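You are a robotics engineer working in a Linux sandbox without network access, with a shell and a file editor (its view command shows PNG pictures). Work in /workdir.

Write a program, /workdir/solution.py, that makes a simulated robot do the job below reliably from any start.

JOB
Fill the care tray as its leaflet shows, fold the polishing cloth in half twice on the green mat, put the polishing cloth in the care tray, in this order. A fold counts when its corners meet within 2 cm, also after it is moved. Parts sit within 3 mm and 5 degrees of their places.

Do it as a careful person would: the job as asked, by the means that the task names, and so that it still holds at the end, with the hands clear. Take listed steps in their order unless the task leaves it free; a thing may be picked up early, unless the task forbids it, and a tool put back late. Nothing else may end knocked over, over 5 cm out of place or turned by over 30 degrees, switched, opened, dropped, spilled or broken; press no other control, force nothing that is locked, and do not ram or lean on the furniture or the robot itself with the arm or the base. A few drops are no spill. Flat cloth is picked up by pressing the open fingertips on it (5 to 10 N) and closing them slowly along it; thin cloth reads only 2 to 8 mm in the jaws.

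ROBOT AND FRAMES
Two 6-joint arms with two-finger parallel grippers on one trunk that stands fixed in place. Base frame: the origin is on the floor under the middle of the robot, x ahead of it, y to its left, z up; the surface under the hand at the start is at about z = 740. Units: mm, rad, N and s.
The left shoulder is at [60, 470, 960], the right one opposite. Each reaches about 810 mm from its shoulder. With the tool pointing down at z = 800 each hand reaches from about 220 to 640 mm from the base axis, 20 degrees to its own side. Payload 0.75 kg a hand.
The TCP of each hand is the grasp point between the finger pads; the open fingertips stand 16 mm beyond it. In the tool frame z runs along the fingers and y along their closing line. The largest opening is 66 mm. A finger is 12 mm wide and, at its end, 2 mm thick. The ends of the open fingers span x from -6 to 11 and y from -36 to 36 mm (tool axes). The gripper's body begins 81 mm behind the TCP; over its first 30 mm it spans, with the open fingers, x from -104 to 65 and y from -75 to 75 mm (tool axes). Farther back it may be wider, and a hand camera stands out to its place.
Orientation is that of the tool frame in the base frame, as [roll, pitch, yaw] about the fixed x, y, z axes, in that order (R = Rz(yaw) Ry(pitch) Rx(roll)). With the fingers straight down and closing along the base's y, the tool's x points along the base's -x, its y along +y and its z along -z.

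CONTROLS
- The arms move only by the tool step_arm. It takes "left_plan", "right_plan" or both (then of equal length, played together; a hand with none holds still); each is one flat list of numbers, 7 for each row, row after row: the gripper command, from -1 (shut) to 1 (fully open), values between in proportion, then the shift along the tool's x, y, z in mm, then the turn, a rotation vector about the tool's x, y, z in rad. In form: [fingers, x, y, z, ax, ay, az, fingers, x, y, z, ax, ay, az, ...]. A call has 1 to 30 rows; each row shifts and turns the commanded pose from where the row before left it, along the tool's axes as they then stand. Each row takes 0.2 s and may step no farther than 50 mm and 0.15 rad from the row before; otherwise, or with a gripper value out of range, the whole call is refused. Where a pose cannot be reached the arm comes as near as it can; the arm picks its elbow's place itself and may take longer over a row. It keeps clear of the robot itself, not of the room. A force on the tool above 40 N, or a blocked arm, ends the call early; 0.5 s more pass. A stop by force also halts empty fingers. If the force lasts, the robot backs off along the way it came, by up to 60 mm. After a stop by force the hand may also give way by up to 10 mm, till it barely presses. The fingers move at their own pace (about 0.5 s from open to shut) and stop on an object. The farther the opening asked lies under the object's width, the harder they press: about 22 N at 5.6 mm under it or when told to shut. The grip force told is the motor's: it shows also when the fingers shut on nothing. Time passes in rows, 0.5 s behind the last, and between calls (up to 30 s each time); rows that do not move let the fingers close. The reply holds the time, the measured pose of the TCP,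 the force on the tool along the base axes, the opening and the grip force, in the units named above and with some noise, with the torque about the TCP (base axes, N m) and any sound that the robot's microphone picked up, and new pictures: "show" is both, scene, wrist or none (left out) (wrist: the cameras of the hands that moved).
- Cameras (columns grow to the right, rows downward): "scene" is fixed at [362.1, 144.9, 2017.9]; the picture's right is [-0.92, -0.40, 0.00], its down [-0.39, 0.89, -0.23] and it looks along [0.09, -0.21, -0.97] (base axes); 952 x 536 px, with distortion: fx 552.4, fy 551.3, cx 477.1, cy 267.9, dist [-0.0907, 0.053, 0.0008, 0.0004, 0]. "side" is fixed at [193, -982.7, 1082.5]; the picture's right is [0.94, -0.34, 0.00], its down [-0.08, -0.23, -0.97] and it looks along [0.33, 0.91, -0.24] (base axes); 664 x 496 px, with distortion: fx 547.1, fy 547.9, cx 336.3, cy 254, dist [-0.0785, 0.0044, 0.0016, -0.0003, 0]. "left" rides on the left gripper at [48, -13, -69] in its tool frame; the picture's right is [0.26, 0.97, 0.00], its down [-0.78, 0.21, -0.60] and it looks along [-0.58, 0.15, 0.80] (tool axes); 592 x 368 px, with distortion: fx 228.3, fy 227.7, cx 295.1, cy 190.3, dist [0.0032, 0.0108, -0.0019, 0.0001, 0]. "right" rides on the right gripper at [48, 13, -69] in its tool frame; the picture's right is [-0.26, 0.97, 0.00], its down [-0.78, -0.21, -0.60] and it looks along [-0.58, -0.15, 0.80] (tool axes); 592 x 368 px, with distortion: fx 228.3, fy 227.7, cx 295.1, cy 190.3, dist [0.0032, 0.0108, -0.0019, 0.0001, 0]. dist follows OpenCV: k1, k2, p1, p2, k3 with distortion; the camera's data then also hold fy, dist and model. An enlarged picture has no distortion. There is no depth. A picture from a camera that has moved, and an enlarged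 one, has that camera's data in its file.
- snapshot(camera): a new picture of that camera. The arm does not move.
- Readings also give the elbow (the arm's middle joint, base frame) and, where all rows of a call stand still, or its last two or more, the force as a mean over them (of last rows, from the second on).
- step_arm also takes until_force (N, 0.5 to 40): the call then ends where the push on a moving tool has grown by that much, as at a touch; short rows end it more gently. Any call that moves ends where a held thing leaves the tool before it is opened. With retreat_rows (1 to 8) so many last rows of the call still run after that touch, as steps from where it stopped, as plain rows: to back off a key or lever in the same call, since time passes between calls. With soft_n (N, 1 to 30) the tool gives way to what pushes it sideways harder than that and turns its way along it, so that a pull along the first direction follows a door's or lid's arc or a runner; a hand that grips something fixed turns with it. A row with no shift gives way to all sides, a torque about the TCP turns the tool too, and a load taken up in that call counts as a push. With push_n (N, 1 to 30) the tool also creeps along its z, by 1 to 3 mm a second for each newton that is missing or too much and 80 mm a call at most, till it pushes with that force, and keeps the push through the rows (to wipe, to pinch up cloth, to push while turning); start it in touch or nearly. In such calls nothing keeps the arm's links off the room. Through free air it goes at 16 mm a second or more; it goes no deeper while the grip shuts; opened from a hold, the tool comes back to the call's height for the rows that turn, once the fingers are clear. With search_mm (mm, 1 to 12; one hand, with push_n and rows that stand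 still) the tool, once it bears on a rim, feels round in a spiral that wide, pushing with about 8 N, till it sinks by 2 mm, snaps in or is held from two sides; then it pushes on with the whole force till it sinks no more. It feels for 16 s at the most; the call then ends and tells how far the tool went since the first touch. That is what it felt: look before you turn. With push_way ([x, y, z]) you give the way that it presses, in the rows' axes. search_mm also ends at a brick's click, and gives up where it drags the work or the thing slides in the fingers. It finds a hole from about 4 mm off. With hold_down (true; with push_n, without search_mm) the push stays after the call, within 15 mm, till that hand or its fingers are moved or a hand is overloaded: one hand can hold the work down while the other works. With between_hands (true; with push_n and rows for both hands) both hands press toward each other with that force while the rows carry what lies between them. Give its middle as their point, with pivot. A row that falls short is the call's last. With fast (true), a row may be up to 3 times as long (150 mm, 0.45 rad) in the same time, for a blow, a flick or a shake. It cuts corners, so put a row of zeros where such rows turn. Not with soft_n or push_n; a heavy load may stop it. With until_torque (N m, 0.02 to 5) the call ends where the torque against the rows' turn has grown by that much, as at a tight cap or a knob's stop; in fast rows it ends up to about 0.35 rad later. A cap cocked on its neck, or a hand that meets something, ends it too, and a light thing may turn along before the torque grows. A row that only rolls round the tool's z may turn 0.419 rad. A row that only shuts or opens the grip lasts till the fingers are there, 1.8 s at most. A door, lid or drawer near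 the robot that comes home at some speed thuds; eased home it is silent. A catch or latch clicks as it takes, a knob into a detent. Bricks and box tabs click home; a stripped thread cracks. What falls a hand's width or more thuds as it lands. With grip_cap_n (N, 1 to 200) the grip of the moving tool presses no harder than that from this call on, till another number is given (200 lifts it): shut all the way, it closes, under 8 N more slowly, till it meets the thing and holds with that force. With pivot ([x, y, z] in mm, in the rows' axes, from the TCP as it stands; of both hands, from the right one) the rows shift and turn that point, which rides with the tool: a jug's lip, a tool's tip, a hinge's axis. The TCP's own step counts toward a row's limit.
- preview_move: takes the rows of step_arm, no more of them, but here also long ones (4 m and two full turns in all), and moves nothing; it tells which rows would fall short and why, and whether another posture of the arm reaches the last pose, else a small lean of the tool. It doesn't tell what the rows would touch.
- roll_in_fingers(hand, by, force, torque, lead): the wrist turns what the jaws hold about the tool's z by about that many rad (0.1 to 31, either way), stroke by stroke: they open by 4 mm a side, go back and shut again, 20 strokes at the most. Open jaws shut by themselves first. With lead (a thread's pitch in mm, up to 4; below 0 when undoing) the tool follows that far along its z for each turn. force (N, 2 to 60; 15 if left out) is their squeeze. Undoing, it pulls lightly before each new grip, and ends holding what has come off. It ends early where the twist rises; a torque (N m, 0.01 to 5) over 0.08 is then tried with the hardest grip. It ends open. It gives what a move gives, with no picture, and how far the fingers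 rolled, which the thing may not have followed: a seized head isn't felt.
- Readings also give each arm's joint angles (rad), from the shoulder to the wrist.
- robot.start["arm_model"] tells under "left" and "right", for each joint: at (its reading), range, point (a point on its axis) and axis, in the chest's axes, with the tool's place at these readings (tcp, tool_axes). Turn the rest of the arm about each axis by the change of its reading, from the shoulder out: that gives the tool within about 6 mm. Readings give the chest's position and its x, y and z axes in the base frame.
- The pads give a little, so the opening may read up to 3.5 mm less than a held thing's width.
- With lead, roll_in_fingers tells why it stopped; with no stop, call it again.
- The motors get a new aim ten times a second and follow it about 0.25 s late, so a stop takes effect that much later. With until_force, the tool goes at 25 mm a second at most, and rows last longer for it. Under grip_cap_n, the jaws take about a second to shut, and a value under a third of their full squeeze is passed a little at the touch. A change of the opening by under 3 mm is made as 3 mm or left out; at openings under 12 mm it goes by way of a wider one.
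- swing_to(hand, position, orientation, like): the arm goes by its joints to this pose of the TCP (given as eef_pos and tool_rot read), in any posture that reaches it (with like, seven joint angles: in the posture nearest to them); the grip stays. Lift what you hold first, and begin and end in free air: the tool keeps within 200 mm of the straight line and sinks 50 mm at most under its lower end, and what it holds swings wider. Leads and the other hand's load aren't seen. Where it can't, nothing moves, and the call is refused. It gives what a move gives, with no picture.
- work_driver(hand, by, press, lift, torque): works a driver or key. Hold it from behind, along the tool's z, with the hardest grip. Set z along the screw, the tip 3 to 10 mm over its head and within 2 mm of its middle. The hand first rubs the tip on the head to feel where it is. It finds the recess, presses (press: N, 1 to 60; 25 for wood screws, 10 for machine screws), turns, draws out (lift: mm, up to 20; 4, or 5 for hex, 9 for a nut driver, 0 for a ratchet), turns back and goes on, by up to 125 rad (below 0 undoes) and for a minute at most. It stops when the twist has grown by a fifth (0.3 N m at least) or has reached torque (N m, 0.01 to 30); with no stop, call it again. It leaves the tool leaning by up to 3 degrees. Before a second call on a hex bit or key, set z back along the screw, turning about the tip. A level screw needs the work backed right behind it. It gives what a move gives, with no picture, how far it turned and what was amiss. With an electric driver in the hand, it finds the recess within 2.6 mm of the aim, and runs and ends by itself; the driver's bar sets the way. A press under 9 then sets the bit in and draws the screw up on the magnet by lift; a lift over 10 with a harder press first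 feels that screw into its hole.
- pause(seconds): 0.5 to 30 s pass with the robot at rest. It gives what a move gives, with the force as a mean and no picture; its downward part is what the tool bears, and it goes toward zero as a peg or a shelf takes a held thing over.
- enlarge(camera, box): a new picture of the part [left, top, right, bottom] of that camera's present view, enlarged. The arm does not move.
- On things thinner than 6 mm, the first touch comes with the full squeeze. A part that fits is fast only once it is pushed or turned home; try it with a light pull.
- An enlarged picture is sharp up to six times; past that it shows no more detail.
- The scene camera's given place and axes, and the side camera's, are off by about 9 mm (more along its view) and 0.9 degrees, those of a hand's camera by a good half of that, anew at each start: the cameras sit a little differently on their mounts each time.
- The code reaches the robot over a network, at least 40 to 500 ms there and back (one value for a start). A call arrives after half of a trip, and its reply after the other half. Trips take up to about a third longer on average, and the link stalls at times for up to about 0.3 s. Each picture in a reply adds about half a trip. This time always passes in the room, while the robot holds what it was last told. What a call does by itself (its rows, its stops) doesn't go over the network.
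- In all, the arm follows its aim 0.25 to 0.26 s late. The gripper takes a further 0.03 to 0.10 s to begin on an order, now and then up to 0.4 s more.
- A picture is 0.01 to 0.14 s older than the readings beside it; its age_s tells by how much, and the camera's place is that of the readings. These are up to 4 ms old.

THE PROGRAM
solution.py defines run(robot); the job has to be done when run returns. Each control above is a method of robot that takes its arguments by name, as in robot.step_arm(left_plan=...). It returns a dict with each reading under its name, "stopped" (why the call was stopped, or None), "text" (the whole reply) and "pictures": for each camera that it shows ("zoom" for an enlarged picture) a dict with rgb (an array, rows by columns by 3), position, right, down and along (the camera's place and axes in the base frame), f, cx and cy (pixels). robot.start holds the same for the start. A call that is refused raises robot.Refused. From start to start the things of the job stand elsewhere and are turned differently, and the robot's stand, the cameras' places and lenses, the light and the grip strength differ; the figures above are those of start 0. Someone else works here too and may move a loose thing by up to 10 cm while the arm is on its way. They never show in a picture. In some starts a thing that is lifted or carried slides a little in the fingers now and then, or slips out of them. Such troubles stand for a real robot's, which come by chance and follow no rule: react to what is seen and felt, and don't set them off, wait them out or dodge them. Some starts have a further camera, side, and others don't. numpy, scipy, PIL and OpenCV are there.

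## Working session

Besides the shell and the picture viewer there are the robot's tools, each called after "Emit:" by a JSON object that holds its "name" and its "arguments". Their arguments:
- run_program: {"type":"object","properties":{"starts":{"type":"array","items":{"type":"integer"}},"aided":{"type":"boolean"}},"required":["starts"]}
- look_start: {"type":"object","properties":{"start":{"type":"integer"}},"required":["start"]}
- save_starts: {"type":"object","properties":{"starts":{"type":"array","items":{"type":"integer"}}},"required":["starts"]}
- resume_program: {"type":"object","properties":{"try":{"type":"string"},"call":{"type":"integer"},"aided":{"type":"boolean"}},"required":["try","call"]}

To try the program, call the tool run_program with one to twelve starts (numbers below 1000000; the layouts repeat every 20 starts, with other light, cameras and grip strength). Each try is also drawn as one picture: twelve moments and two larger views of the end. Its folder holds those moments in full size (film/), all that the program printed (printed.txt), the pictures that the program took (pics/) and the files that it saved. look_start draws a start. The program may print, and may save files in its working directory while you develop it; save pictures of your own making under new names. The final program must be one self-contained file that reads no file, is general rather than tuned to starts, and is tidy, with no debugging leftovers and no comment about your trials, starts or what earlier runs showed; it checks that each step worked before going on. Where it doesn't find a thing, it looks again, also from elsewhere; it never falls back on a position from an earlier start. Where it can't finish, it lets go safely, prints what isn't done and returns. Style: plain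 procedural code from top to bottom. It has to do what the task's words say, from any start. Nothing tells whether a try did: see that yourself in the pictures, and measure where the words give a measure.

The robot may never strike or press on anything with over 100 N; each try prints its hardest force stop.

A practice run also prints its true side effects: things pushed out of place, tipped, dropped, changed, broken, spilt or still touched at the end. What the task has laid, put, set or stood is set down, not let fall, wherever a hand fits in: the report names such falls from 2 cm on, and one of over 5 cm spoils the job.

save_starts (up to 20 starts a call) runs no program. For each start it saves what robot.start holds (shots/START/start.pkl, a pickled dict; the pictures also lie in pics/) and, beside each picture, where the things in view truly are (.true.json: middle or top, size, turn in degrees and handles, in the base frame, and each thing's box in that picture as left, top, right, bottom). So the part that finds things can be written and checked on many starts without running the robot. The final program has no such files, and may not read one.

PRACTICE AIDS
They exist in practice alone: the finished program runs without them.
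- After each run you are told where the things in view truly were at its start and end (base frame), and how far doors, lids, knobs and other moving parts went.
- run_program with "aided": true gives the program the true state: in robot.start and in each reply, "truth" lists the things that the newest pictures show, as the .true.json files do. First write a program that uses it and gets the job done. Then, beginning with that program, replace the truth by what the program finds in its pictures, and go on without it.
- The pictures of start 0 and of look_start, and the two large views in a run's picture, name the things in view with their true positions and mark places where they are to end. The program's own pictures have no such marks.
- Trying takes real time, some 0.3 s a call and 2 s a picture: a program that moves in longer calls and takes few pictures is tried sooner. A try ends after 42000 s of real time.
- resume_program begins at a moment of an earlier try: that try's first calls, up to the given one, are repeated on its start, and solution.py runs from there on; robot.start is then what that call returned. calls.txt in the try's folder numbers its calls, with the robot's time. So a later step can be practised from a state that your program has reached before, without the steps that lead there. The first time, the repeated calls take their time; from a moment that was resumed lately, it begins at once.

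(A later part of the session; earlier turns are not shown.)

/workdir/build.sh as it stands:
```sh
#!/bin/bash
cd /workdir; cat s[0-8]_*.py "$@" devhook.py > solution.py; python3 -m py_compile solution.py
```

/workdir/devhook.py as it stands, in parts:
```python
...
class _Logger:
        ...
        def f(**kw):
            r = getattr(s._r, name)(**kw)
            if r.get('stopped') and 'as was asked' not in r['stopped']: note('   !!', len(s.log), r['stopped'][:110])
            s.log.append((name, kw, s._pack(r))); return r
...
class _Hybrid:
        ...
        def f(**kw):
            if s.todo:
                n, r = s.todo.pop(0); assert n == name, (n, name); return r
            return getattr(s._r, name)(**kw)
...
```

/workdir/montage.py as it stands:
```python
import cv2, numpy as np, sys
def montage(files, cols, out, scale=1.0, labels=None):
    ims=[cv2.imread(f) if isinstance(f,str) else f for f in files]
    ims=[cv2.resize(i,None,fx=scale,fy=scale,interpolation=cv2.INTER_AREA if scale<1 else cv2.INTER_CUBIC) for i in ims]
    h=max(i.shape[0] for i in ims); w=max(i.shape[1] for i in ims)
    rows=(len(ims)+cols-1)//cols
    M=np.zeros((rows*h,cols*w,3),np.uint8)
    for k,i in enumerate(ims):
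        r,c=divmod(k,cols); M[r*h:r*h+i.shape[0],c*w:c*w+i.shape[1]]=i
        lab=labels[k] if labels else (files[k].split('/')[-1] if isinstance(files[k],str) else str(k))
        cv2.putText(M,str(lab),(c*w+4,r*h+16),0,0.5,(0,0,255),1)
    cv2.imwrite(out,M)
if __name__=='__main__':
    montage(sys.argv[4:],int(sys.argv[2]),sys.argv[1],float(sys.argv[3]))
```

```bash
cd /workdir && python3 - <<'E'
import json,glob,cv2
from montage import montage
import numpy as np
for s in (507,):
    fs=sorted(glob.glob(f'runs/107_start{s}/pics/*_zoom.png'))[-16:]
    ims=[cv2.resize(cv2.imread(f),(480,300),interpolation=cv2.INTER_AREA) for f in fs]
    montage(ims,4,'v/a.png',labels=[f.split('/')[-1] for f in fs])
E
sed -n 120,200p devhook.py; cat r1.py; cat q20full.py
```

```text
def _keep_corner(w, v, corner, tag):
    r = _last_truth(w); c = _truth(r).get('polishing cloth') if r else None
    C = carry(np.linalg.inv(corner), _mine(w, r, c['own_corners'])) if c else None
    _CORN.append(dict(tag=tag, kind='y90', corner=corner, pose=v.pose, focal=v.focal, centre=v.centre, png=cv2.imencode('.png', v.rgb)[1], hidden=np.packbits(v.hidden), cast=w.casts[v.name], C=C))
    _pickle.dump(_CORN, open('corn.pkl', 'wb'))
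    if c: note('   corner', C[:, :2].round().astype(int).tolist())

if '_close' not in globals(): _close = _close0

class _Hybrid:
    """Replays the logged replies of calls first+1..last, then hands over to the robot."""
    def __init__(s, robot, run, first, last):
        L = _pickle.load(open(f'/workdir/runs/{run}/log.pkl', 'rb')); s._r, s.Refused, s.log = robot, robot.Refused, robot.log
        un = lambda r: dict(r, pictures={c: dict(p, rgb=cv2.imdecode(p['png'], 1)[:, :, ::-1]) for c, p in r['pictures'].items()})
        s.todo = [(n, un(r)) for n, _, r in L[first + 1:last + 1]]; s.start = dict(un(L[first][2]), truth=L[0][2].get('truth', []))
    def __getattr__(s, name):
        def f(**kw):
            if s.todo:
                n, r = s.todo.pop(0); assert n == name, (n, name); return r
            return getattr(s._r, name)(**kw)
        return f
def _hybrid(robot, run, step):
    import re as _re
    w = _load(robot, run, step); L = _pickle.load(open(f'/workdir/runs/{run}/log.pkl', 'rb'))
    last = min(range(w.calls0, len(L)), key=lambda k: abs(L[k][2].get('time_s', -1e9) - robot.start['time_s'])); note('hybrid', w.calls0, last)
    w.robot = _Hybrid(robot, run, w.calls0, last); w.reading = next(L[k][2] for k in range(w.calls0, 0, -1) if 'left_eef_pos' in L[k][2])
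    return w

_make_view = make_view
def make_view(picture, name):
    v = _make_view(picture, name); v.rgb = np.ascontiguousarray(picture["rgb"][:, :, :3]); return v

_begin, _persist = begin, persist
def begin(robot):
    w = _begin(robot); m = _truth(robot.start).get('green mat_top'); w.true_mat = m['top'] if m else None; w.step_no = 0
    return w
def persist(w, step, *arguments, **kw):
    _persist(w, step, *arguments, **kw); w.step_no += 1; _save(w, f'step{w.step_no}')

_begin, _persist = begin, persist
def begin(robot):
    w = _begin(robot); m = _truth(robot.start).get('green mat_top'); w.true_mat = m['top'] if m else None; w.step_no = 0
    return w
def persist(w, step, *arguments, **kw):
    _persist(w, step, *arguments, **kw); w.step_no += 1; _save(w, f'step{w.step_no}')
def run(robot):
    w = begin(robot); persist(w, survey)
    find_parts(w); w.step_no = 8
    persist(w, change_cloth, fold_first, "flat", "folded once")
    persist(w, change_cloth, fold_second, "folded once", "folded twice")
    persist(w, square_cloth)
    persist(w, change_cloth, stow_cloth, "folded twice", "in the tray")
```

View /workdir/v/a.png

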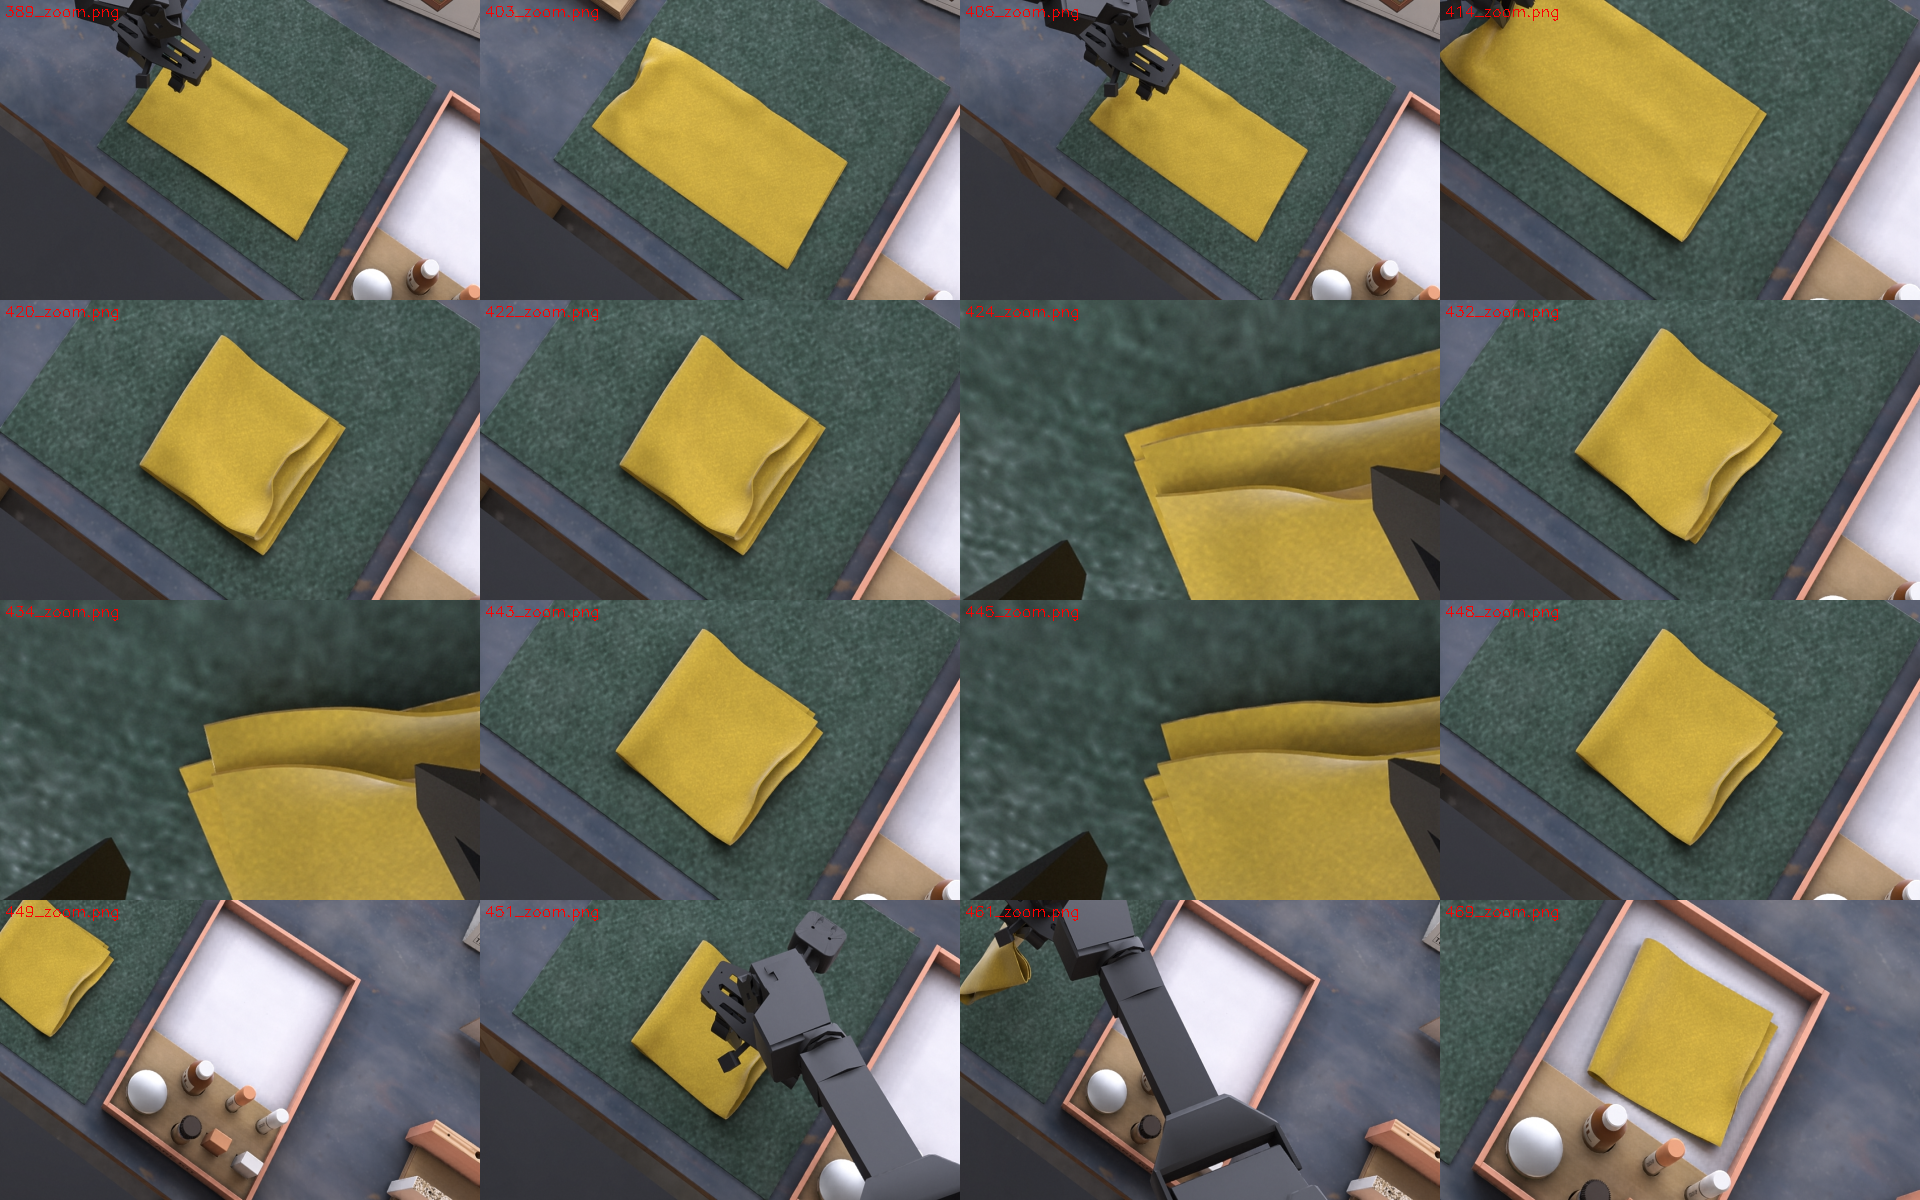

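```bash
cd /workdir && for r in 096 097 098 099 100 101 102 104; do for d in runs/${r}_start*; do [ -f $d/notes.txt ] && grep -q "layers" $d/notes.txt && { echo "== $d"; grep -E "layers|  corner|drawn|FOLD2|BAY|fold 2|lifted" $d/notes.txt | cut -c1-150; }; done; done > v/drags.txt; wc v/drags.txt; head -c 22000 v/drags.txt
```

```text
  381  4018 18985 v/drags.txt
== runs/096_start400
fold 2: right lean 24 tilt 0 pull 0 length 288
   lifted 3.1 24
FOLD2 worst 24 from FR: NR [1, -4, -2] NL [1, 18, 8] FL [1, 4, 6] top 762.0
   corner [[-2, 23], [-2, 1], [-3, 5], [-2, 9]] abs FR [-2.  5.]
   layers [ 0.25 24.05] 9.2 lowest [-1.4  0. ] shift [  0. -16.] apart 24.1
   drawn [  0. -16.] [-2.2 -8.8 -0.2] z 4.6
   drawn [  0. -16.] [  1.6 -17.9  -0.3] z 4.6
FOLD2 sq1 worst 14 from FR: NR [1, -2, -2] NL [1, 5, 10] FL [-1, -1, 5] top 761.0
   corner [[-3, 8], [-3, 1], [-4, 3], [-5, 2]] abs FR [ 0. -6.]
   layers [-1.5  8.8] 0 lowest [-4.38  8.81] shift [0 0] apart 13.1
   lifted 7.6 15
BAY worst 14 from FR: NR [1, 2, -1] NL [6, 10, 8] FL [3, 3, 7] top 767.0
== runs/096_start401
fold 2: left lean 0 tilt 18 pull 90 length 288
   lifted 5.0 24
FOLD2 worst 14 from FR: NR [1, 0, -2] NL [-4, 7, 9] FL [-4, 2, 6] top 760.0
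   corner [[-5, 9], [1, 2], [0, 2], [-4, 4]] abs FR [-0.  3.]
   layers [-4.25  9.05] 0 lowest [-0.13  0.  ] shift [ 0. -4.] apart 9.9
   lifted 3.8 24
BAY worst 9 from FR: NR [1, 5, -1] NL [0, 7, 5] FL [-1, 2, 4] top 760.0
== runs/096_start402
fold 2: left lean 0 tilt 6 pull 90 length 289
   lifted 4.8 33
FOLD2 worst 14 from FR: NR [0, 0, -2] NL [-1, 10, 8] FL [0, 7, 5] top 759.0
   corner [[-1, 10], [0, 0], [0, 0], [0, 7]] abs FR [0. 3.]
   layers [-1.  12.3] 0 lowest [-0.02  0.  ] shift [ 0. -5.] apart 12.3
   lifted 3.9 33
BAY worst 12 from FR: NR [-1, 3, -2] NL [1, 11, 5] FL [1, 6, 4] top 761.0
== runs/096_start403
fold 2: left lean 0 tilt 0 pull 60 length 289
   lifted 5.3 27
FOLD2 worst 15 from FR: NR [1, 0, -2] NL [-5, 8, 9] FL [-4, 4, 3] top 761.0
   corner [[-5, 11], [1, 3], [0, 3], [-4, 7]] abs FR [-0.  5.]
   layers [-4.5 11.8] 0 lowest [0. 0.] shift [ 0. -5.] apart 12.6
   lifted 4.0 27
BAY worst 9 from FR: NR [0, 4, -2] NL [-1, 8, 4] FL [-2, 3, 2] top 760.0
== runs/096_start404
fold 2: left lean 0 tilt 6 pull 90 length 289
   lifted 7.1 11
FOLD2 worst 14 from FR: NR [0, -3, -1] NL [-6, 7, 7] FL [-7, 3, 5] top 759.0
   corner [[-7, 11], [-1, 2], [-1, 5], [-8, 7]] abs FR [-1.  7.]
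   layers [-6.5 11.3] 6.8 lowest [0. 0.] shift [ 0. -8.] apart 13.0
   lifted 4.1 24
BAY worst 11 from FR: NR [2, 2, -3] NL [-2, 10, 4] FL [-3, 6, 3] top 760.0
== runs/096_start405
fold 2: left lean 0 tilt 18 pull 30 length 288
   lifted 6.2 10
FOLD2 worst 11 from FR: NR [0, -1, -1] NL [0, 6, 8] FL [0, 1, 4] top 760.0
   corner [[-2, 9], [-2, 2], [-2, 3], [-2, 4]] abs FR [-1.  4.]
   layers [-0.25  8.55] 0 lowest [-1.34  0.  ] shift [ 0. -3.] apart 8.6
   lifted 4.0 14
BAY worst 14 from FR: NR [4, 11, -2] NL [10, 8, 5] FL [9, 3, 3] top 763.0
== runs/096_start406
fold 2: left lean 0 tilt 6 pull 90 length 289
   lifted 3.0 33
FOLD2 worst 28 from FR: NR [-1, -5, -1] NL [-21, 9, 12] FL [-15, -10, 7] top 761.0
   corner [[-22, 19], [-2, 5], [-1, 10], [-16, 0]] abs FR [ 0. 10.]
   layers [-20.25  20.05] 0 lowest [-0.77  0.  ] shift [13. -9.] apart 28.0
   drawn [13. -9.] [13.  -7.6 -0.7] z 5.6
FOLD2 sq1 worst 16 from FR: NR [-1, -5, -1] NL [-7, 4, 10] FL [-6, -11, 10] top 763.0
   corner [[-8, 15], [-2, 6], [-1, 11], [-7, 0]] abs FR [ 0. 10.]
   layers [-5.   15.55] 0 lowest [-0.52  1.47] shift [ 0. -5.] apart 14.8
   drawn [-0. -5.] [-2.2 -4.3 -0.7] z 5.5
FOLD2 sq2 worst 20 from FR: NR [1, -3, -2] NL [-11, -3, 11] FL [-10, -16, 8] top 764.0
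   corner [[-12, 13], [0, 13], [-1, 16], [-11, 0]] abs FR [-2.  7.]
   layers [-10.5  13.3] 0 lowest [0.   9.49] shift [4. 0.] apart 17.1
   drawn [4. 0.] [ 4.2  0.9 -0.7] z 6.2
FOLD2 sq3 worst 20 from FR: NR [1, -3, -2] NL [-7, -2, 11] FL [-9, -16, 9] top 764.0
   corner [[-8, 14], [0, 13], [-1, 16], [-10, 0]] abs FR [-2.  7.]
   layers [-6.5 14.3] 0 lowest [0.   8.89] shift [0. 0.] apart 14.4
   lifted 3.9 33
BAY worst 20 from FR: NR [2, 8, -2] NL [0, 8, 10] FL [-4, -9, 1] top 763.0
== runs/096_start408
fold 2: left lean 0 tilt 0 pull 30 length 288
   lifted 4.8 29
FOLD2 worst 17 from FR: NR [-1, -3, -2] NL [-5, 9, 10] FL [-3, 3, 6] top 761.0
   corner [[-5, 14], [0, 2], [1, 5], [-2, 8]] abs FR [0. 6.]
   layers [-2.5 14.3] 2.5 lowest [0. 0.] shift [ 0. -7.] apart 14.5
   drawn [-0. -7.] [-2.8 -6.2 -0.1] z 4.2
FOLD2 sq1 worst 16 from FR: NR [0, -1, -2] NL [-7, 3, 12] FL [-5, -1, 7] top 761.0
   corner [[-7, 5], [0, 1], [0, 2], [-5, 1]] abs FR [-2.  2.]
   layers [-5.75  6.05] 0 lowest [0.   0.56] shift [ 0. -1.] apart 7.9
   lifted 7.5 16
BAY worst 11 from FR: NR [2, 1, -1] NL [-2, 6, 8] FL [-1, 1, 5] top 760.0
== runs/096_start409
fold 2: left lean 0 tilt 6 pull 90 length 289
   lifted 6.3 12
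FOLD2 worst 16 from FR: NR [0, -1, -2] NL [-7, 6, 11] FL [-6, 2, 6] top 761.0
   corner [[-7, 9], [0, 2], [0, 3], [-6, 5]] abs FR [1. 5.]
   layers [-4.5  9.8] 0 lowest [0. 0.] shift [ 0. -4.] apart 10.8
   lifted 4.3 17
BAY worst 13 from FR: NR [-2, 2, -2] NL [2, 12, 5] FL [2, 8, 3] top 766.0
== runs/096_start410
fold 2: left lean 0 tilt 0 pull 60 length 287
   lifted 3.0 33
FOLD2 worst 26 from FR: NR [-2, -7, -1] NL [-14, 15, 7] FL [-7, -1, 7] top 763.0
   corner [[-14, 23], [-3, 1], [-1, 8], [-8, 7]] abs FR [-0. 12.]
   layers [-13.5  24.3] 8.5 lowest [-0.5  0. ] shift [  7. -15.] apart 27.6
   drawn [  7. -15.] [  0.9 -10.5  -4.3] z 9.8
   drawn [  7. -15.] [ 10.5 -18.5  -4.3] z 9.8
FOLD2 sq1 worst 16 from FR: NR [-3, -1, -2] NL [-8, 9, 9] FL [-6, -2, 6] top 761.0
   corner [[-8, 12], [-3, 2], [0, 3], [-6, 1]] abs FR [10. -1.]
   layers [-4.5  12.55] 0 lowest [-9.8   3.67] shift [ 0. -2.] apart 10.3
   lifted 3.8 33
BAY worst 22 from FR: NR [-11, 0, -4] NL [5, 11, 7] FL [-1, 0, 5] top 770.0
== runs/097_start402
fold 2: left lean 0 tilt 6 pull 90 length 288
   lifted 4.8 33
FOLD2 worst 14 from FR: NR [0, 0, -2] NL [-4, 7, 9] FL [-1, 4, 6] top 760.0
   corner [[-4, 8], [0, 1], [0, 1], [-1, 5]]
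   layers [-3.5   9.05] 5.0 overhang -2.0 shift [ 0. -6.] apart 9.7
   lifted 3.7 33
BAY worst 9 from FR: NR [1, 5, -2] NL [2, 7, 5] FL [2, 3, 4] top 760.0
== runs/097_start407
fold 2: left lean 0 tilt 6 pull 30 length 288
   lifted 4.8 25
FOLD2 worst 17 from FR: NR [0, -1, -2] NL [-6, 13, 5] FL [-6, 10, 3] top 759.0
   corner [[-8, 13], [-2, -1], [-2, 0], [-8, 10]]
   layers [-6.75 13.55] 11.2 overhang -2.0 shift [  1. -11.] apart 15.1
   lifted 4.1 25
BAY worst 20 from FR: NR [1, 3, -1] NL [0, 19, 6] FL [-2, 15, 4] top 763.0
== runs/098_start412
fold 2: left lean 0 tilt 6 pull 90 length 288
   lifted 4.8 33
FOLD2 worst 13 from FR: NR [-1, -3, -2] NL [-4, 8, 5] FL [-6, -3, 2] top 760.0
   corner [[-6, 11], [-3, 0], [-2, 3], [-8, 0]]
   layers [-4.5  11.05] 0 overhang -3.0 shift [ 0. -5.] apart 11.9
   lifted 4.0 33
BAY worst 10 from FR: NR [2, 3, -1] NL [1, 9, 4] FL [-3, 0, 3] top 759.0
== runs/098_start413
fold 2: left lean 0 tilt 12 pull 90 length 288
   lifted 2.6 30
FOLD2 worst 32 from FR: NR [-8, -14, -1] NL [-20, 15, 4] FL [-11, -2, 6] top 769.0
   corner [[-19, 31], [-9, 1], [0, 14], [-11, 13]]
   layers [-18.25  31.05] 14.5 overhang -3.0 shift [ 12. -22.] apart 36.0
   drawn [ 12. -22.] [  0.8 -12.9  -7. ] z 12.0
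   drawn [ 12. -22.] [ 22.9 -35.1  -6. ] z 12.0
FOLD2 sq1 worst 20 from FR: NR [-13, -7, -1] NL [-10, 11, 6] FL [-7, -4, 6] top 767.0
   corner [[-8, 18], [-14, 1], [0, 6], [-8, 3]]
   layers [-7.25 19.8 ] 4.0 overhang -3.0 shift [  1. -11.] apart 21.1
   drawn [  1. -11.] [-2.4 -4.3 -1.2] z 6.5
   drawn [  1. -11.] [  1.8 -10.4  -1.2] z 6.5
FOLD2 sq2 worst 21 from FR: NR [-12, -5, -1] NL [-6, 9, 13] FL [-7, -4, 6] top 766.0
   corner [[-6, 15], [-13, 1], [0, 5], [-8, 2]]
   layers [-4.   18.55] 2.0 overhang -3.0 shift [ 0. -9.] apart 19.0
   lifted 6.3 15
BAY worst 27 from FR: NR [-12, -1, 0] NL [10, 13, 8] FL [3, 0, 7] top 770.0
== runs/098_start414
fold 2: left lean 0 tilt 0 pull 60 length 288
   lifted 2.7 26
FOLD2 worst 42 from FR: NR [-6, -12, -1] NL [2, 28, 7] FL [-5, 4, 10] top 767.0
   corner [[-1, 41], [-11, 2], [-5, 13], [-9, 18]]
   layers [ 0.25 41.55] 10.5 overhang -2.9 shift [  0. -25.] apart 41.6
   drawn [ -0. -25.] [ -6.8 -20.7  -1.1] z 6.3
   drawn [ -0. -25.] [  2.8 -29.1  -1.1] z 6.3
FOLD2 sq1 worst 17 from FR: NR [-9, -3, -2] NL [1, 8, 7] FL [-3, -9, 8] top 765.0
   corner [[-1, 17], [-12, 6], [-3, 9], [-6, 0]]
   layers [-0.25 15.55] 0 overhang -2.9 shift [ 0. -7.] apart 15.6
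   lifted 3.9 26
BAY worst 25 from FR: NR [-8, 1, -2] NL [14, 9, 6] FL [2, -9, 2] top 763.0
== runs/098_start415
fold 2: left lean 0 tilt 6 pull 60 length 287
   lifted 5.3 23
FOLD2 worst 13 from FR: NR [1, 1, -2] NL [-3, 9, 8] FL [-4, 5, 3] top 760.0
   corner [[-4, 10], [0, 2], [-1, 1], [-5, 6]]
   layers [-3.  10.3] 6.0 overhang -2.0 shift [ 0. -7.] apart 10.7
   lifted 4.3 23
BAY worst 9 from FR: NR [-2, 4, -2] NL [1, 8, 4] FL [-1, 4, 2] top 762.0
== runs/098_start416
fold 2: left lean 0 tilt 6 pull 90 length 289
   lifted 6.1 18
FOLD2 worst 16 from FR: NR [-1, -1, -2] NL [-3, 10, 9] FL [-1, 5, 4] top 760.0
   corner [[-5, 12], [-2, 1], [-1, 2], [-3, 7]]
   layers [-2.  12.3] 0 overhang -1.8 shift [ 0. -5.] apart 12.5
   lifted 3.8 30
BAY worst 12 from FR: NR [0, 5, -2] NL [6, 9, 5] FL [5, 4, 2] top 759.0
== runs/098_start417
fold 2: left lean 0 tilt 6 pull 90 length 288
   lifted 4.8 28
FOLD2 worst 14 from FR: NR [1, 0, -2] NL [-6, 8, 7] FL [-3, 4, 4] top 759.0
   corner [[-8, 9], [-1, 1], [-2, 1], [-5, 5]]
   layers [-5.   9.8] 5.0 overhang -1.8 shift [ 0. -6.] apart 11.0
   lifted 3.7 28
BAY worst 7 from FR: NR [0, 4, -2] NL [-1, 6, 4] FL [1, 1, 3] top 760.0
== runs/098_start418
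fold 2: left lean 0 tilt 6 pull 90 length 287
   lifted 4.4 33
FOLD2 worst 14 from FR: NR [-1, -2, -2] NL [-7, 5, 9] FL [-5, -1, 5] top 761.0
   corner [[-7, 7], [-1, 1], [0, 3], [-5, 1]]
   layers [-5.25  9.55] 2.5 overhang -1.6 shift [ 0. -5.] apart 10.9
   lifted 7.2 16
BAY worst 12 from FR: NR [1, 0, -2] NL [-1, 9, 6] FL [-2, 3, 4] top 759.0
== runs/098_start419
fold 2: left lean 0 tilt 6 pull 90 length 289
   lifted 5.1 33
FOLD2 worst 12 from FR: NR [-1, -1, -2] NL [-3, 7, 7] FL [-3, 2, 3] top 759.0
   corner [[-3, 10], [-1, 2], [0, 3], [-3, 5]]
   layers [-1.75  8.8 ] 3.2 overhang -1.0 shift [ 0. -5.] apart 9.0
   lifted 5.9 23
BAY worst 12 from FR: NR [-2, 0, -2] NL [2, 9, 4] FL [-2, 2, 3] top 766.0
== runs/098_start420
fold 2: right lean 24 tilt 0 pull 0 length 289
   lifted 4.2 33
FOLD2 worst 16 from FR: NR [0, 0, -2] NL [-3, 10, 10] FL [0, 5, 7] top 762.0
   corner [[-4, 10], [-1, 0], [-1, 0], [-1, 5]]
   layers [-3.5  12.05] 6.8 overhang -1.7 shift [ 0. -8.] apart 12.5
   lifted 4.0 33
BAY worst 14 from FR: NR [1, 2, -1] NL [4, 12, 6] FL [6, 7, 5] top 762.0
== runs/098_start421
fold 2: left lean 0 tilt 18 pull 90 length 288
   lifted 7.0 11
FOLD2 worst 17 from FR: NR [-1, -2, -2] NL [2, 12, 8] FL [2, 9, 4] top 759.0
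   corner [[1, 13], [-2, -1], [-1, 1], [1, 10]]
   layers [ 0.25 15.05] 10.5 overhang -1.9 shift [  0. -12.] apart 15.1
   drawn [ -0. -12.] [-3.6 -8.5 -1. ] z 6.8
   drawn [ -0. -12.] [ -0.2 -12.2  -1.1] z 6.8
FOLD2 sq1 worst 11 from FR: NR [-1, 0, -2] NL [1, 0, 9] FL [3, -1, 6] top 760.0
   corner [[-3, 1], [-5, 1], [-4, 1], [-1, 0]]
   layers [-3.5   0.55] 0 overhang -1.9 shift [0 0] apart 5.3
   lifted 3.6 21
BAY worst 16 from FR: NR [0, 1, -2] NL [10, -8, 4] FL [7, -13, 1] top 764.0
== runs/098_start425
fold 2: left lean 0 tilt 18 pull 30 length 288
   lifted 6.2 14
FOLD2 worst 9 from FR: NR [1, -1, -2] NL [2, 5, 5] FL [1, 0, 2] top 759.0
   corner [[-2, 7], [-3, 1], [-4, 2], [-3, 2]]
   layers [0.   5.55] 0 overhang -2.0 shift [ 0. -2.] apart 5.6
   lifted 4.8 22
BAY worst 13 from FR: NR [5, 12, -2] NL [8, 9, 4] FL [5, 4, 2] top 768.0
== runs/098_start430
fold 2: left lean 0 tilt 0 pull 60 length 288
   lifted 4.8 33
FOLD2 worst 14 from FR: NR [0, -2, -2] NL [-6, 8, 6] FL [-6, 5, 4] top 758.0
   corner [[-5, 11], [1, 1], [1, 3], [-5, 8]]
   layers [-4.75 10.8 ] 7.2 overhang -1.8 shift [ 0. -8.] apart 11.8
   lifted 3.7 12
BAY worst 9 from FR: NR [-1, 3, -2] NL [-3, 7, 5] FL [-5, 3, 3] top 759.0
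== runs/099_start414
fold 2: left lean 0 tilt 0 pull 60 length 283
   lifted 2.6 27
FOLD2 worst 20 from FR: NR [-4, -11, -1] NL [-4, 9, 3] FL [-8, -7, 4] top 770.0
   corner [[-4, 22], [-4, 2], [0, 13], [-8, 6]]
   layers [-5.25 18.8 ] 4.5 overhang -3.0 shift [  0. -11.] apart 19.5
   drawn [  0. -11.] [ -3.6 -10.8  -3.3] z 7.8
FOLD2 sq1 worst 21 from FR: NR [-3, -5, -1] NL [-8, -2, 5] FL [-12, -16, 6] top 765.0
   corner [[-8, 14], [-3, 11], [0, 16], [-12, 0]]
   layers [-0.25 12.05] 0 overhang -3.0 shift [ 0. -5.] apart 12.1
   lifted 3.7 27
BAY worst 21 from FR: NR [0, 1, -2] NL [0, -2, 3] FL [-9, -18, 1] top 764.0
== runs/102_start413
fold 2: left lean 0 tilt 12 pull 90 length 287
fold 2: left lean 0 tilt 12 pull 90 length 288
   lifted 7.9 27
FOLD2 worst 29 from FR: NR [-3, -8, -1] NL [-14, 18, 4] FL [-10, 0, 5] top 768.0
   corner [[-14, 27], [-3, 1], [0, 9], [-10, 9]]
   layers [-14.5   27.05] 11.0 overhang -1.0 shift [  8. -18.] apart 30.7
   drawn [  8. -18.] [ -1.9 -12.4 -10.4] z 14.9
   drawn [  8. -18.] [ 19.2 -28.2  -9.6] z 14.9
FOLD2 sq1 worst 14 from FR: NR [-7, -3, -2] NL [-3, 8, 5] FL [-4, -4, 4] top 763.0
   corner [[-3, 13], [-7, 2], [0, 5], [-4, 1]]
   layers [-2.25 12.05] 0 overhang -1.0 shift [ 0. -5.] apart 12.3
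   lifted 3.6 30
BAY worst 13 from FR: NR [-5, -2, -1] NL [6, -1, 6] FL [2, -11, 3] top 768.0
== runs/104_start461
fold 2: left lean 0 tilt 18 pull 90 length 287
   lifted 2.9 31
fold 2: left lean 0 tilt 18 pull 90 length 268
   lifted 2.7 31
FOLD2 worst 19 from FR: NR [-2, -8, -1] NL [-12, 4, 10] FL [-4, -12, 10] top 767.0
   corner [[-11, 18], [-2, 5], [1, 13], [-4, 1]]
   layers [-10.75  16.3 ] 0 overhang -3.0 shift [ 3. -7.] apart 19.5
   drawn [ 3. -7.] [ 0.5 -1.4 -0.5] z 5.7
   drawn [ 3. -7.] [ 1.4 -4.9 -0.4] z 5.7
   drawn [ 3. -7.] [ 1.8 -7.1 -0.5] z 5.7
FOLD2 sq16 worst 17 from FR: NR [-3, 0, -2] NL [-8, 0, 11] FL [-3, -15, 7] top 764.0
   corner [[-8, 16], [-3, 16], [0, 16], [-3, 1]]
   layers [-6.5  16.05] 0 overhang -3.0 shift [ 0. -7.] apart 17.3
   drawn [-0. -7.] [-1.3 -2.6 -0. ] z 5.6
   drawn [-0. -7.] [-1.6 -5.1 -0.1] z 5.6
FOLD2 sq18 worst 18 from FR: NR [-2, 0, -2] NL [-7, -3, 12] FL [-3, -16, 6] top 762.0
   corner [[-9, 14], [-3, 16], [-1, 16], [-5, 0]]
   layers [-8.75 13.3 ] 0 overhang -3.0 shift [ 1. -6.] apart 15.9
   lifted 3.5 31
BAY worst 15 from FR: NR [0, 0, -2] NL [0, -6, 11] FL [3, -14, 3] top 766.0
== runs/104_start462
fold 2: left lean 0 tilt 6 pull 90 length 289
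   lifted 5.0 20
FOLD2 worst 16 from FR: NR [2, -2, -2] NL [-4, 9, 8] FL [-2, 5, 5] top 759.0
   corner [[-8, 12], [-1, 1], [-3, 3], [-5, 8]]
   layers [-4.75 12.55] 8.0 overhang -1.2 shift [ 0. -9.] apart 13.4
   drawn [-0. -9.] [-3.5 -6.7 -0.8] z 5.8
   drawn [-0. -9.] [-3.3 -7.1 -0.7] z 5.8
FOLD2 sq16 worst 16 from FR: NR [2, 1, -2] NL [-8, 2, 11] FL [-4, -1, 9] top 760.0
   corner [[-12, 1], [-2, 1], [-4, -1], [-8, -2]]
   layers [-8.75  2.05] 0 overhang -1.2 shift [ 1. -0.] apart 9.6
   lifted 7.2 14
BAY worst 10 from FR: NR [3, 2, -1] NL [-2, 5, 7] FL [-2, 1, 4] top 767.0
== runs/104_start463
fold 2: left lean 0 tilt 0 pull 60 length 287
   lifted 3.8 26
FOLD2 worst 21 from FR: NR [1, -6, -2] NL [-9, 11, 6] FL [-3, -1, 7] top 760.0
   corner [[-10, 18], [0, 1], [-1, 7], [-4, 6]]
   layers [-9.25 18.55] 6.2 overhang -2.3 shift [  1. -11.] apart 20.7
   drawn [  1. -11.] [ -4.1 -10.   -3.9] z 8.4
FOLD2 sq16 worst 18 from FR: NR [3, 2, -2] NL [-10, 5, 10] FL [-3, 0, 7] top 760.0
   corner [[-12, 6], [1, 2], [-2, 0], [-5, 0]]
   layers [-11.    5.8] 0 overhang -2.3 shift [ 3. -2.] apart 12.4
   lifted 3.8 26
BAY worst 11 from FR: NR [1, 7, -1] NL [1, 8, 7] FL [3, 2, 6] top 762.0
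== runs/104_start464
fold 2: left lean 0 tilt 24 pull 30 length 289
   lifted 5.0 28
FOLD2 worst 13 from FR: NR [0, -1, -2] NL [-6, 2, 9] FL [-5, -5, 3] top 760.0
   corner [[-7, 8], [-1, 5], [-1, 6], [-6, 1]]
   layers [-4.5   6.55] 0 overhang -2.0 shift [ 0. -2.] apart 7.9
   lifted 4.0 28
BAY worst 7 from FR: NR [0, 2, -3] NL [2, 5, 3] FL [2, 0, 2] top 761.0
== runs/104_start466
fold 2: left lean 0 tilt 6 pull 90 length 289
   lifted 4.4 33
FOLD2 worst 14 from FR: NR [1, -1, -2] NL [-2, 9, 8] FL [1, 5, 5] top 760.0
   corner [[-4, 11], [0, 1], [-1, 2], [0, 7]]
   layers [-2.25 12.05] 7.2 overhang -1.2 shift [ 0. -9.] apart 12.3
   lifted 3.6 34
BAY worst 11 from FR: NR [3, 8, -1] NL [6, 8, 5] FL [7, 4, 4] top 762.0
== runs/104_start468
fold 2: left lean 0 tilt 0 pull 30 length 288
   lifted 8.5 29
FOLD2 worst 30 from FR: NR [0, -7, -2] NL [-8, 21, 6] FL [-8, 4, 5] top 767.0
   corner [[-8, 28], [0, 0], [0, 7], [-8, 11]]
   layers [-7.25 28.05] 5.8 overhang -1.1 shift [  0. -16.] apart 29.0
   drawn [ -0. -16.] [ -5.7 -14.   -1. ] z 5.2
FOLD2 sq16 worst 18 from FR: NR [3, 0, -2] NL [-11, 9, 6] FL [-13, -5, 5] top 761.0
   corner [[-14, 15], [0, 6], [-3, 6], [-16, 1]]
   layers [-15.25  12.05] 0 overhang -1.1 shift [ 7. -5.] apart 19.4
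   drawn [ 7. -5.] [ 6.2 -6.2  0.7] z 4.7
FOLD2 sq18 worst 15 from FR: NR [2, 0, -2] NL [-6, 3, 5] FL [-9, -8, 4] top 762.0
   corner [[-8, 12], [0, 9], [-2, 9], [-11, 1]]
   layers [-9.5  10.05] 0 overhang -1.1 shift [ 2. -4.] apart 13.8
   lifted 3.6 33
BAY worst 9 from FR: NR [3, 6, -1] NL [-1, 8, 5] FL [-1, 1, 2] top 758.0
== runs/104_start469
fold 2: left lean 0 tilt 6 pull 90 length 288
   lifted 6.2 10
FOLD2 worst 15 from FR: NR [0, -3, -2] NL [-8, 4, 8] FL [-7, -1, 4] top 760.0
   corner [[-9, 9], [0, 2], [-1, 5], [-7, 4]]
   layers [-7.5   8.05] 3.0 overhang -1.5 shift [ 0. -5.] apart 11.0
   lifted 5.2 3
BAY worst 11 from FR: NR [-1, 0, -2] NL [-1, 9, 5] FL [-4, 4, 3] top 765.0
== runs/104_start470
fold 2: left lean 0 tilt 0 pull 60 length 289
   lifted 3.0 33
fold 2: left lean 0 tilt 0 pull 60 length 288
   lifted 2.8 33
FOLD2 worst 36 from FR: NR [-4, -9, -2] NL [-14, 25, 4] FL [-18, 5, 4] top 774.0
   corner [[-15, 35], [-4, 2], [0, 11], [-19, 15]]
   layers [-14.75  34.05] 15.0 overhang -2.1 shift [  7. -24.] apart 37.1
   drawn [  7. -24.] [ -0.7 -22.9  -6. ] z 9.8
   drawn [  7. -24.] [ 10.2 -29.7  -5.3] z 9.8
FOLD2 sq16 worst 15 from FR: NR [-6, -3, -2] NL [-9, 9, 5] FL [-12, -6, 4] top 767.0
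   corner [[-9, 16], [-6, 4], [0, 7], [-12, 1]]
   layers [-7.75 13.55] 0 overhang -2.1 shift [ 0. -6.] apart 15.6
   lifted 4.0 33
BAY worst 17 from FR: NR [-1, 1, -2] NL [1, 14, 4] FL [-5, -2, 3] top 760.0
== runs/104_start473
fold 2: left lean 0 tilt 12 pull 90 length 288
   lifted 5.0 33
FOLD2 worst 12 from FR: NR [-1, 0, -2] NL [-6, 4, 8] FL [-6, -2, 4] top 759.0
   corner [[-6, 7], [-1, 3], [0, 3], [-6, 1]]
   layers [-4.25  5.8 ] 0 overhang -1.8 shift [ 0. -2.] apart 7.2
   lifted 4.0 34
BAY worst 7 from FR: NR [-3, 3, -2] NL [1, 6, 3] FL [0, 2, 1] top 767.0
== runs/104_start474
fold 2: left lean 0 tilt 0 pull 60 length 288
   lifted 5.1 33
FOLD2 worst 15 from FR: NR [1, -1, -2] NL [-6, 7, 8] FL [-4, 2, 4] top 760.0
   corner [[-7, 10], [0, 3], [-1, 3], [-5, 5]]
   layers [-4.75  9.55] 0 overhang -2.5 shift [ 0. -4.] apart 10.7
   lifted 3.8 33
BAY worst 9 from FR: NR [-2, 1, -2] NL [-2, 6, 5] FL [-3, 1, 3] top 759.0
```

```bash
cd /workdir
./build.sh r1.py && cat tt.sh nn.sh && wc -l solution.py
```

```text
#!/bin/bash
# compact whole-job summary
cd /workdir; n=$(ls runs | tail -1 | cut -d_ -f1); for d in runs/${1:-$n}_*; do
echo -n "${d##*start} seat$(grep -c 'checkpoint step[2-8] ' $d/notes.txt) "
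grep -E 'FOLD|swept|lifted|BAY|SETBACK|overhang|layers|limit|!! short' $d/notes.txt | sed -E 's/ top [0-9.]+//; s/from FR: //; s/swept \[ *(\S+) +(\S+) *\].*/sw\2/; s/(FOLD1) gaps ([0-9]+ [0-9]+).*/F1 \2/; s/, /,/g; s/carry: lean ([0-9]+).0 overhang/| oh/; s/lifted /l/; s/SETBACK the /!/; s/SETBACK /!/; s/worst //; s/layers.*shift (\[.*\]) apart/sh\1 ap/; s/!! [0-9]+ stopped.*limit.*/FORCE/; s/!! short.*/SHORT/; s/FOLD2/F2/; s/N[RL] |FL //g' | tr '\n' ' ' | tr -s ' '; grep -E "Error|Stopped|could not" $d/printed.txt | cut -c1-120 | tr '\n' ' '; echo; done
#!/bin/bash
# notes of the newest run (all its starts), filtered by an optional pattern
cd /workdir; n=$(ls runs | tail -1 | cut -d_ -f1); for d in runs/${2:-$n}_*; do echo "== $d"; grep -E "${1:-.}" $d/notes.txt | cut -c1-190; grep -E "Error|Stuck|Setback|not done" $d/printed.txt | cut -c1-160; done
2299 solution.py
```

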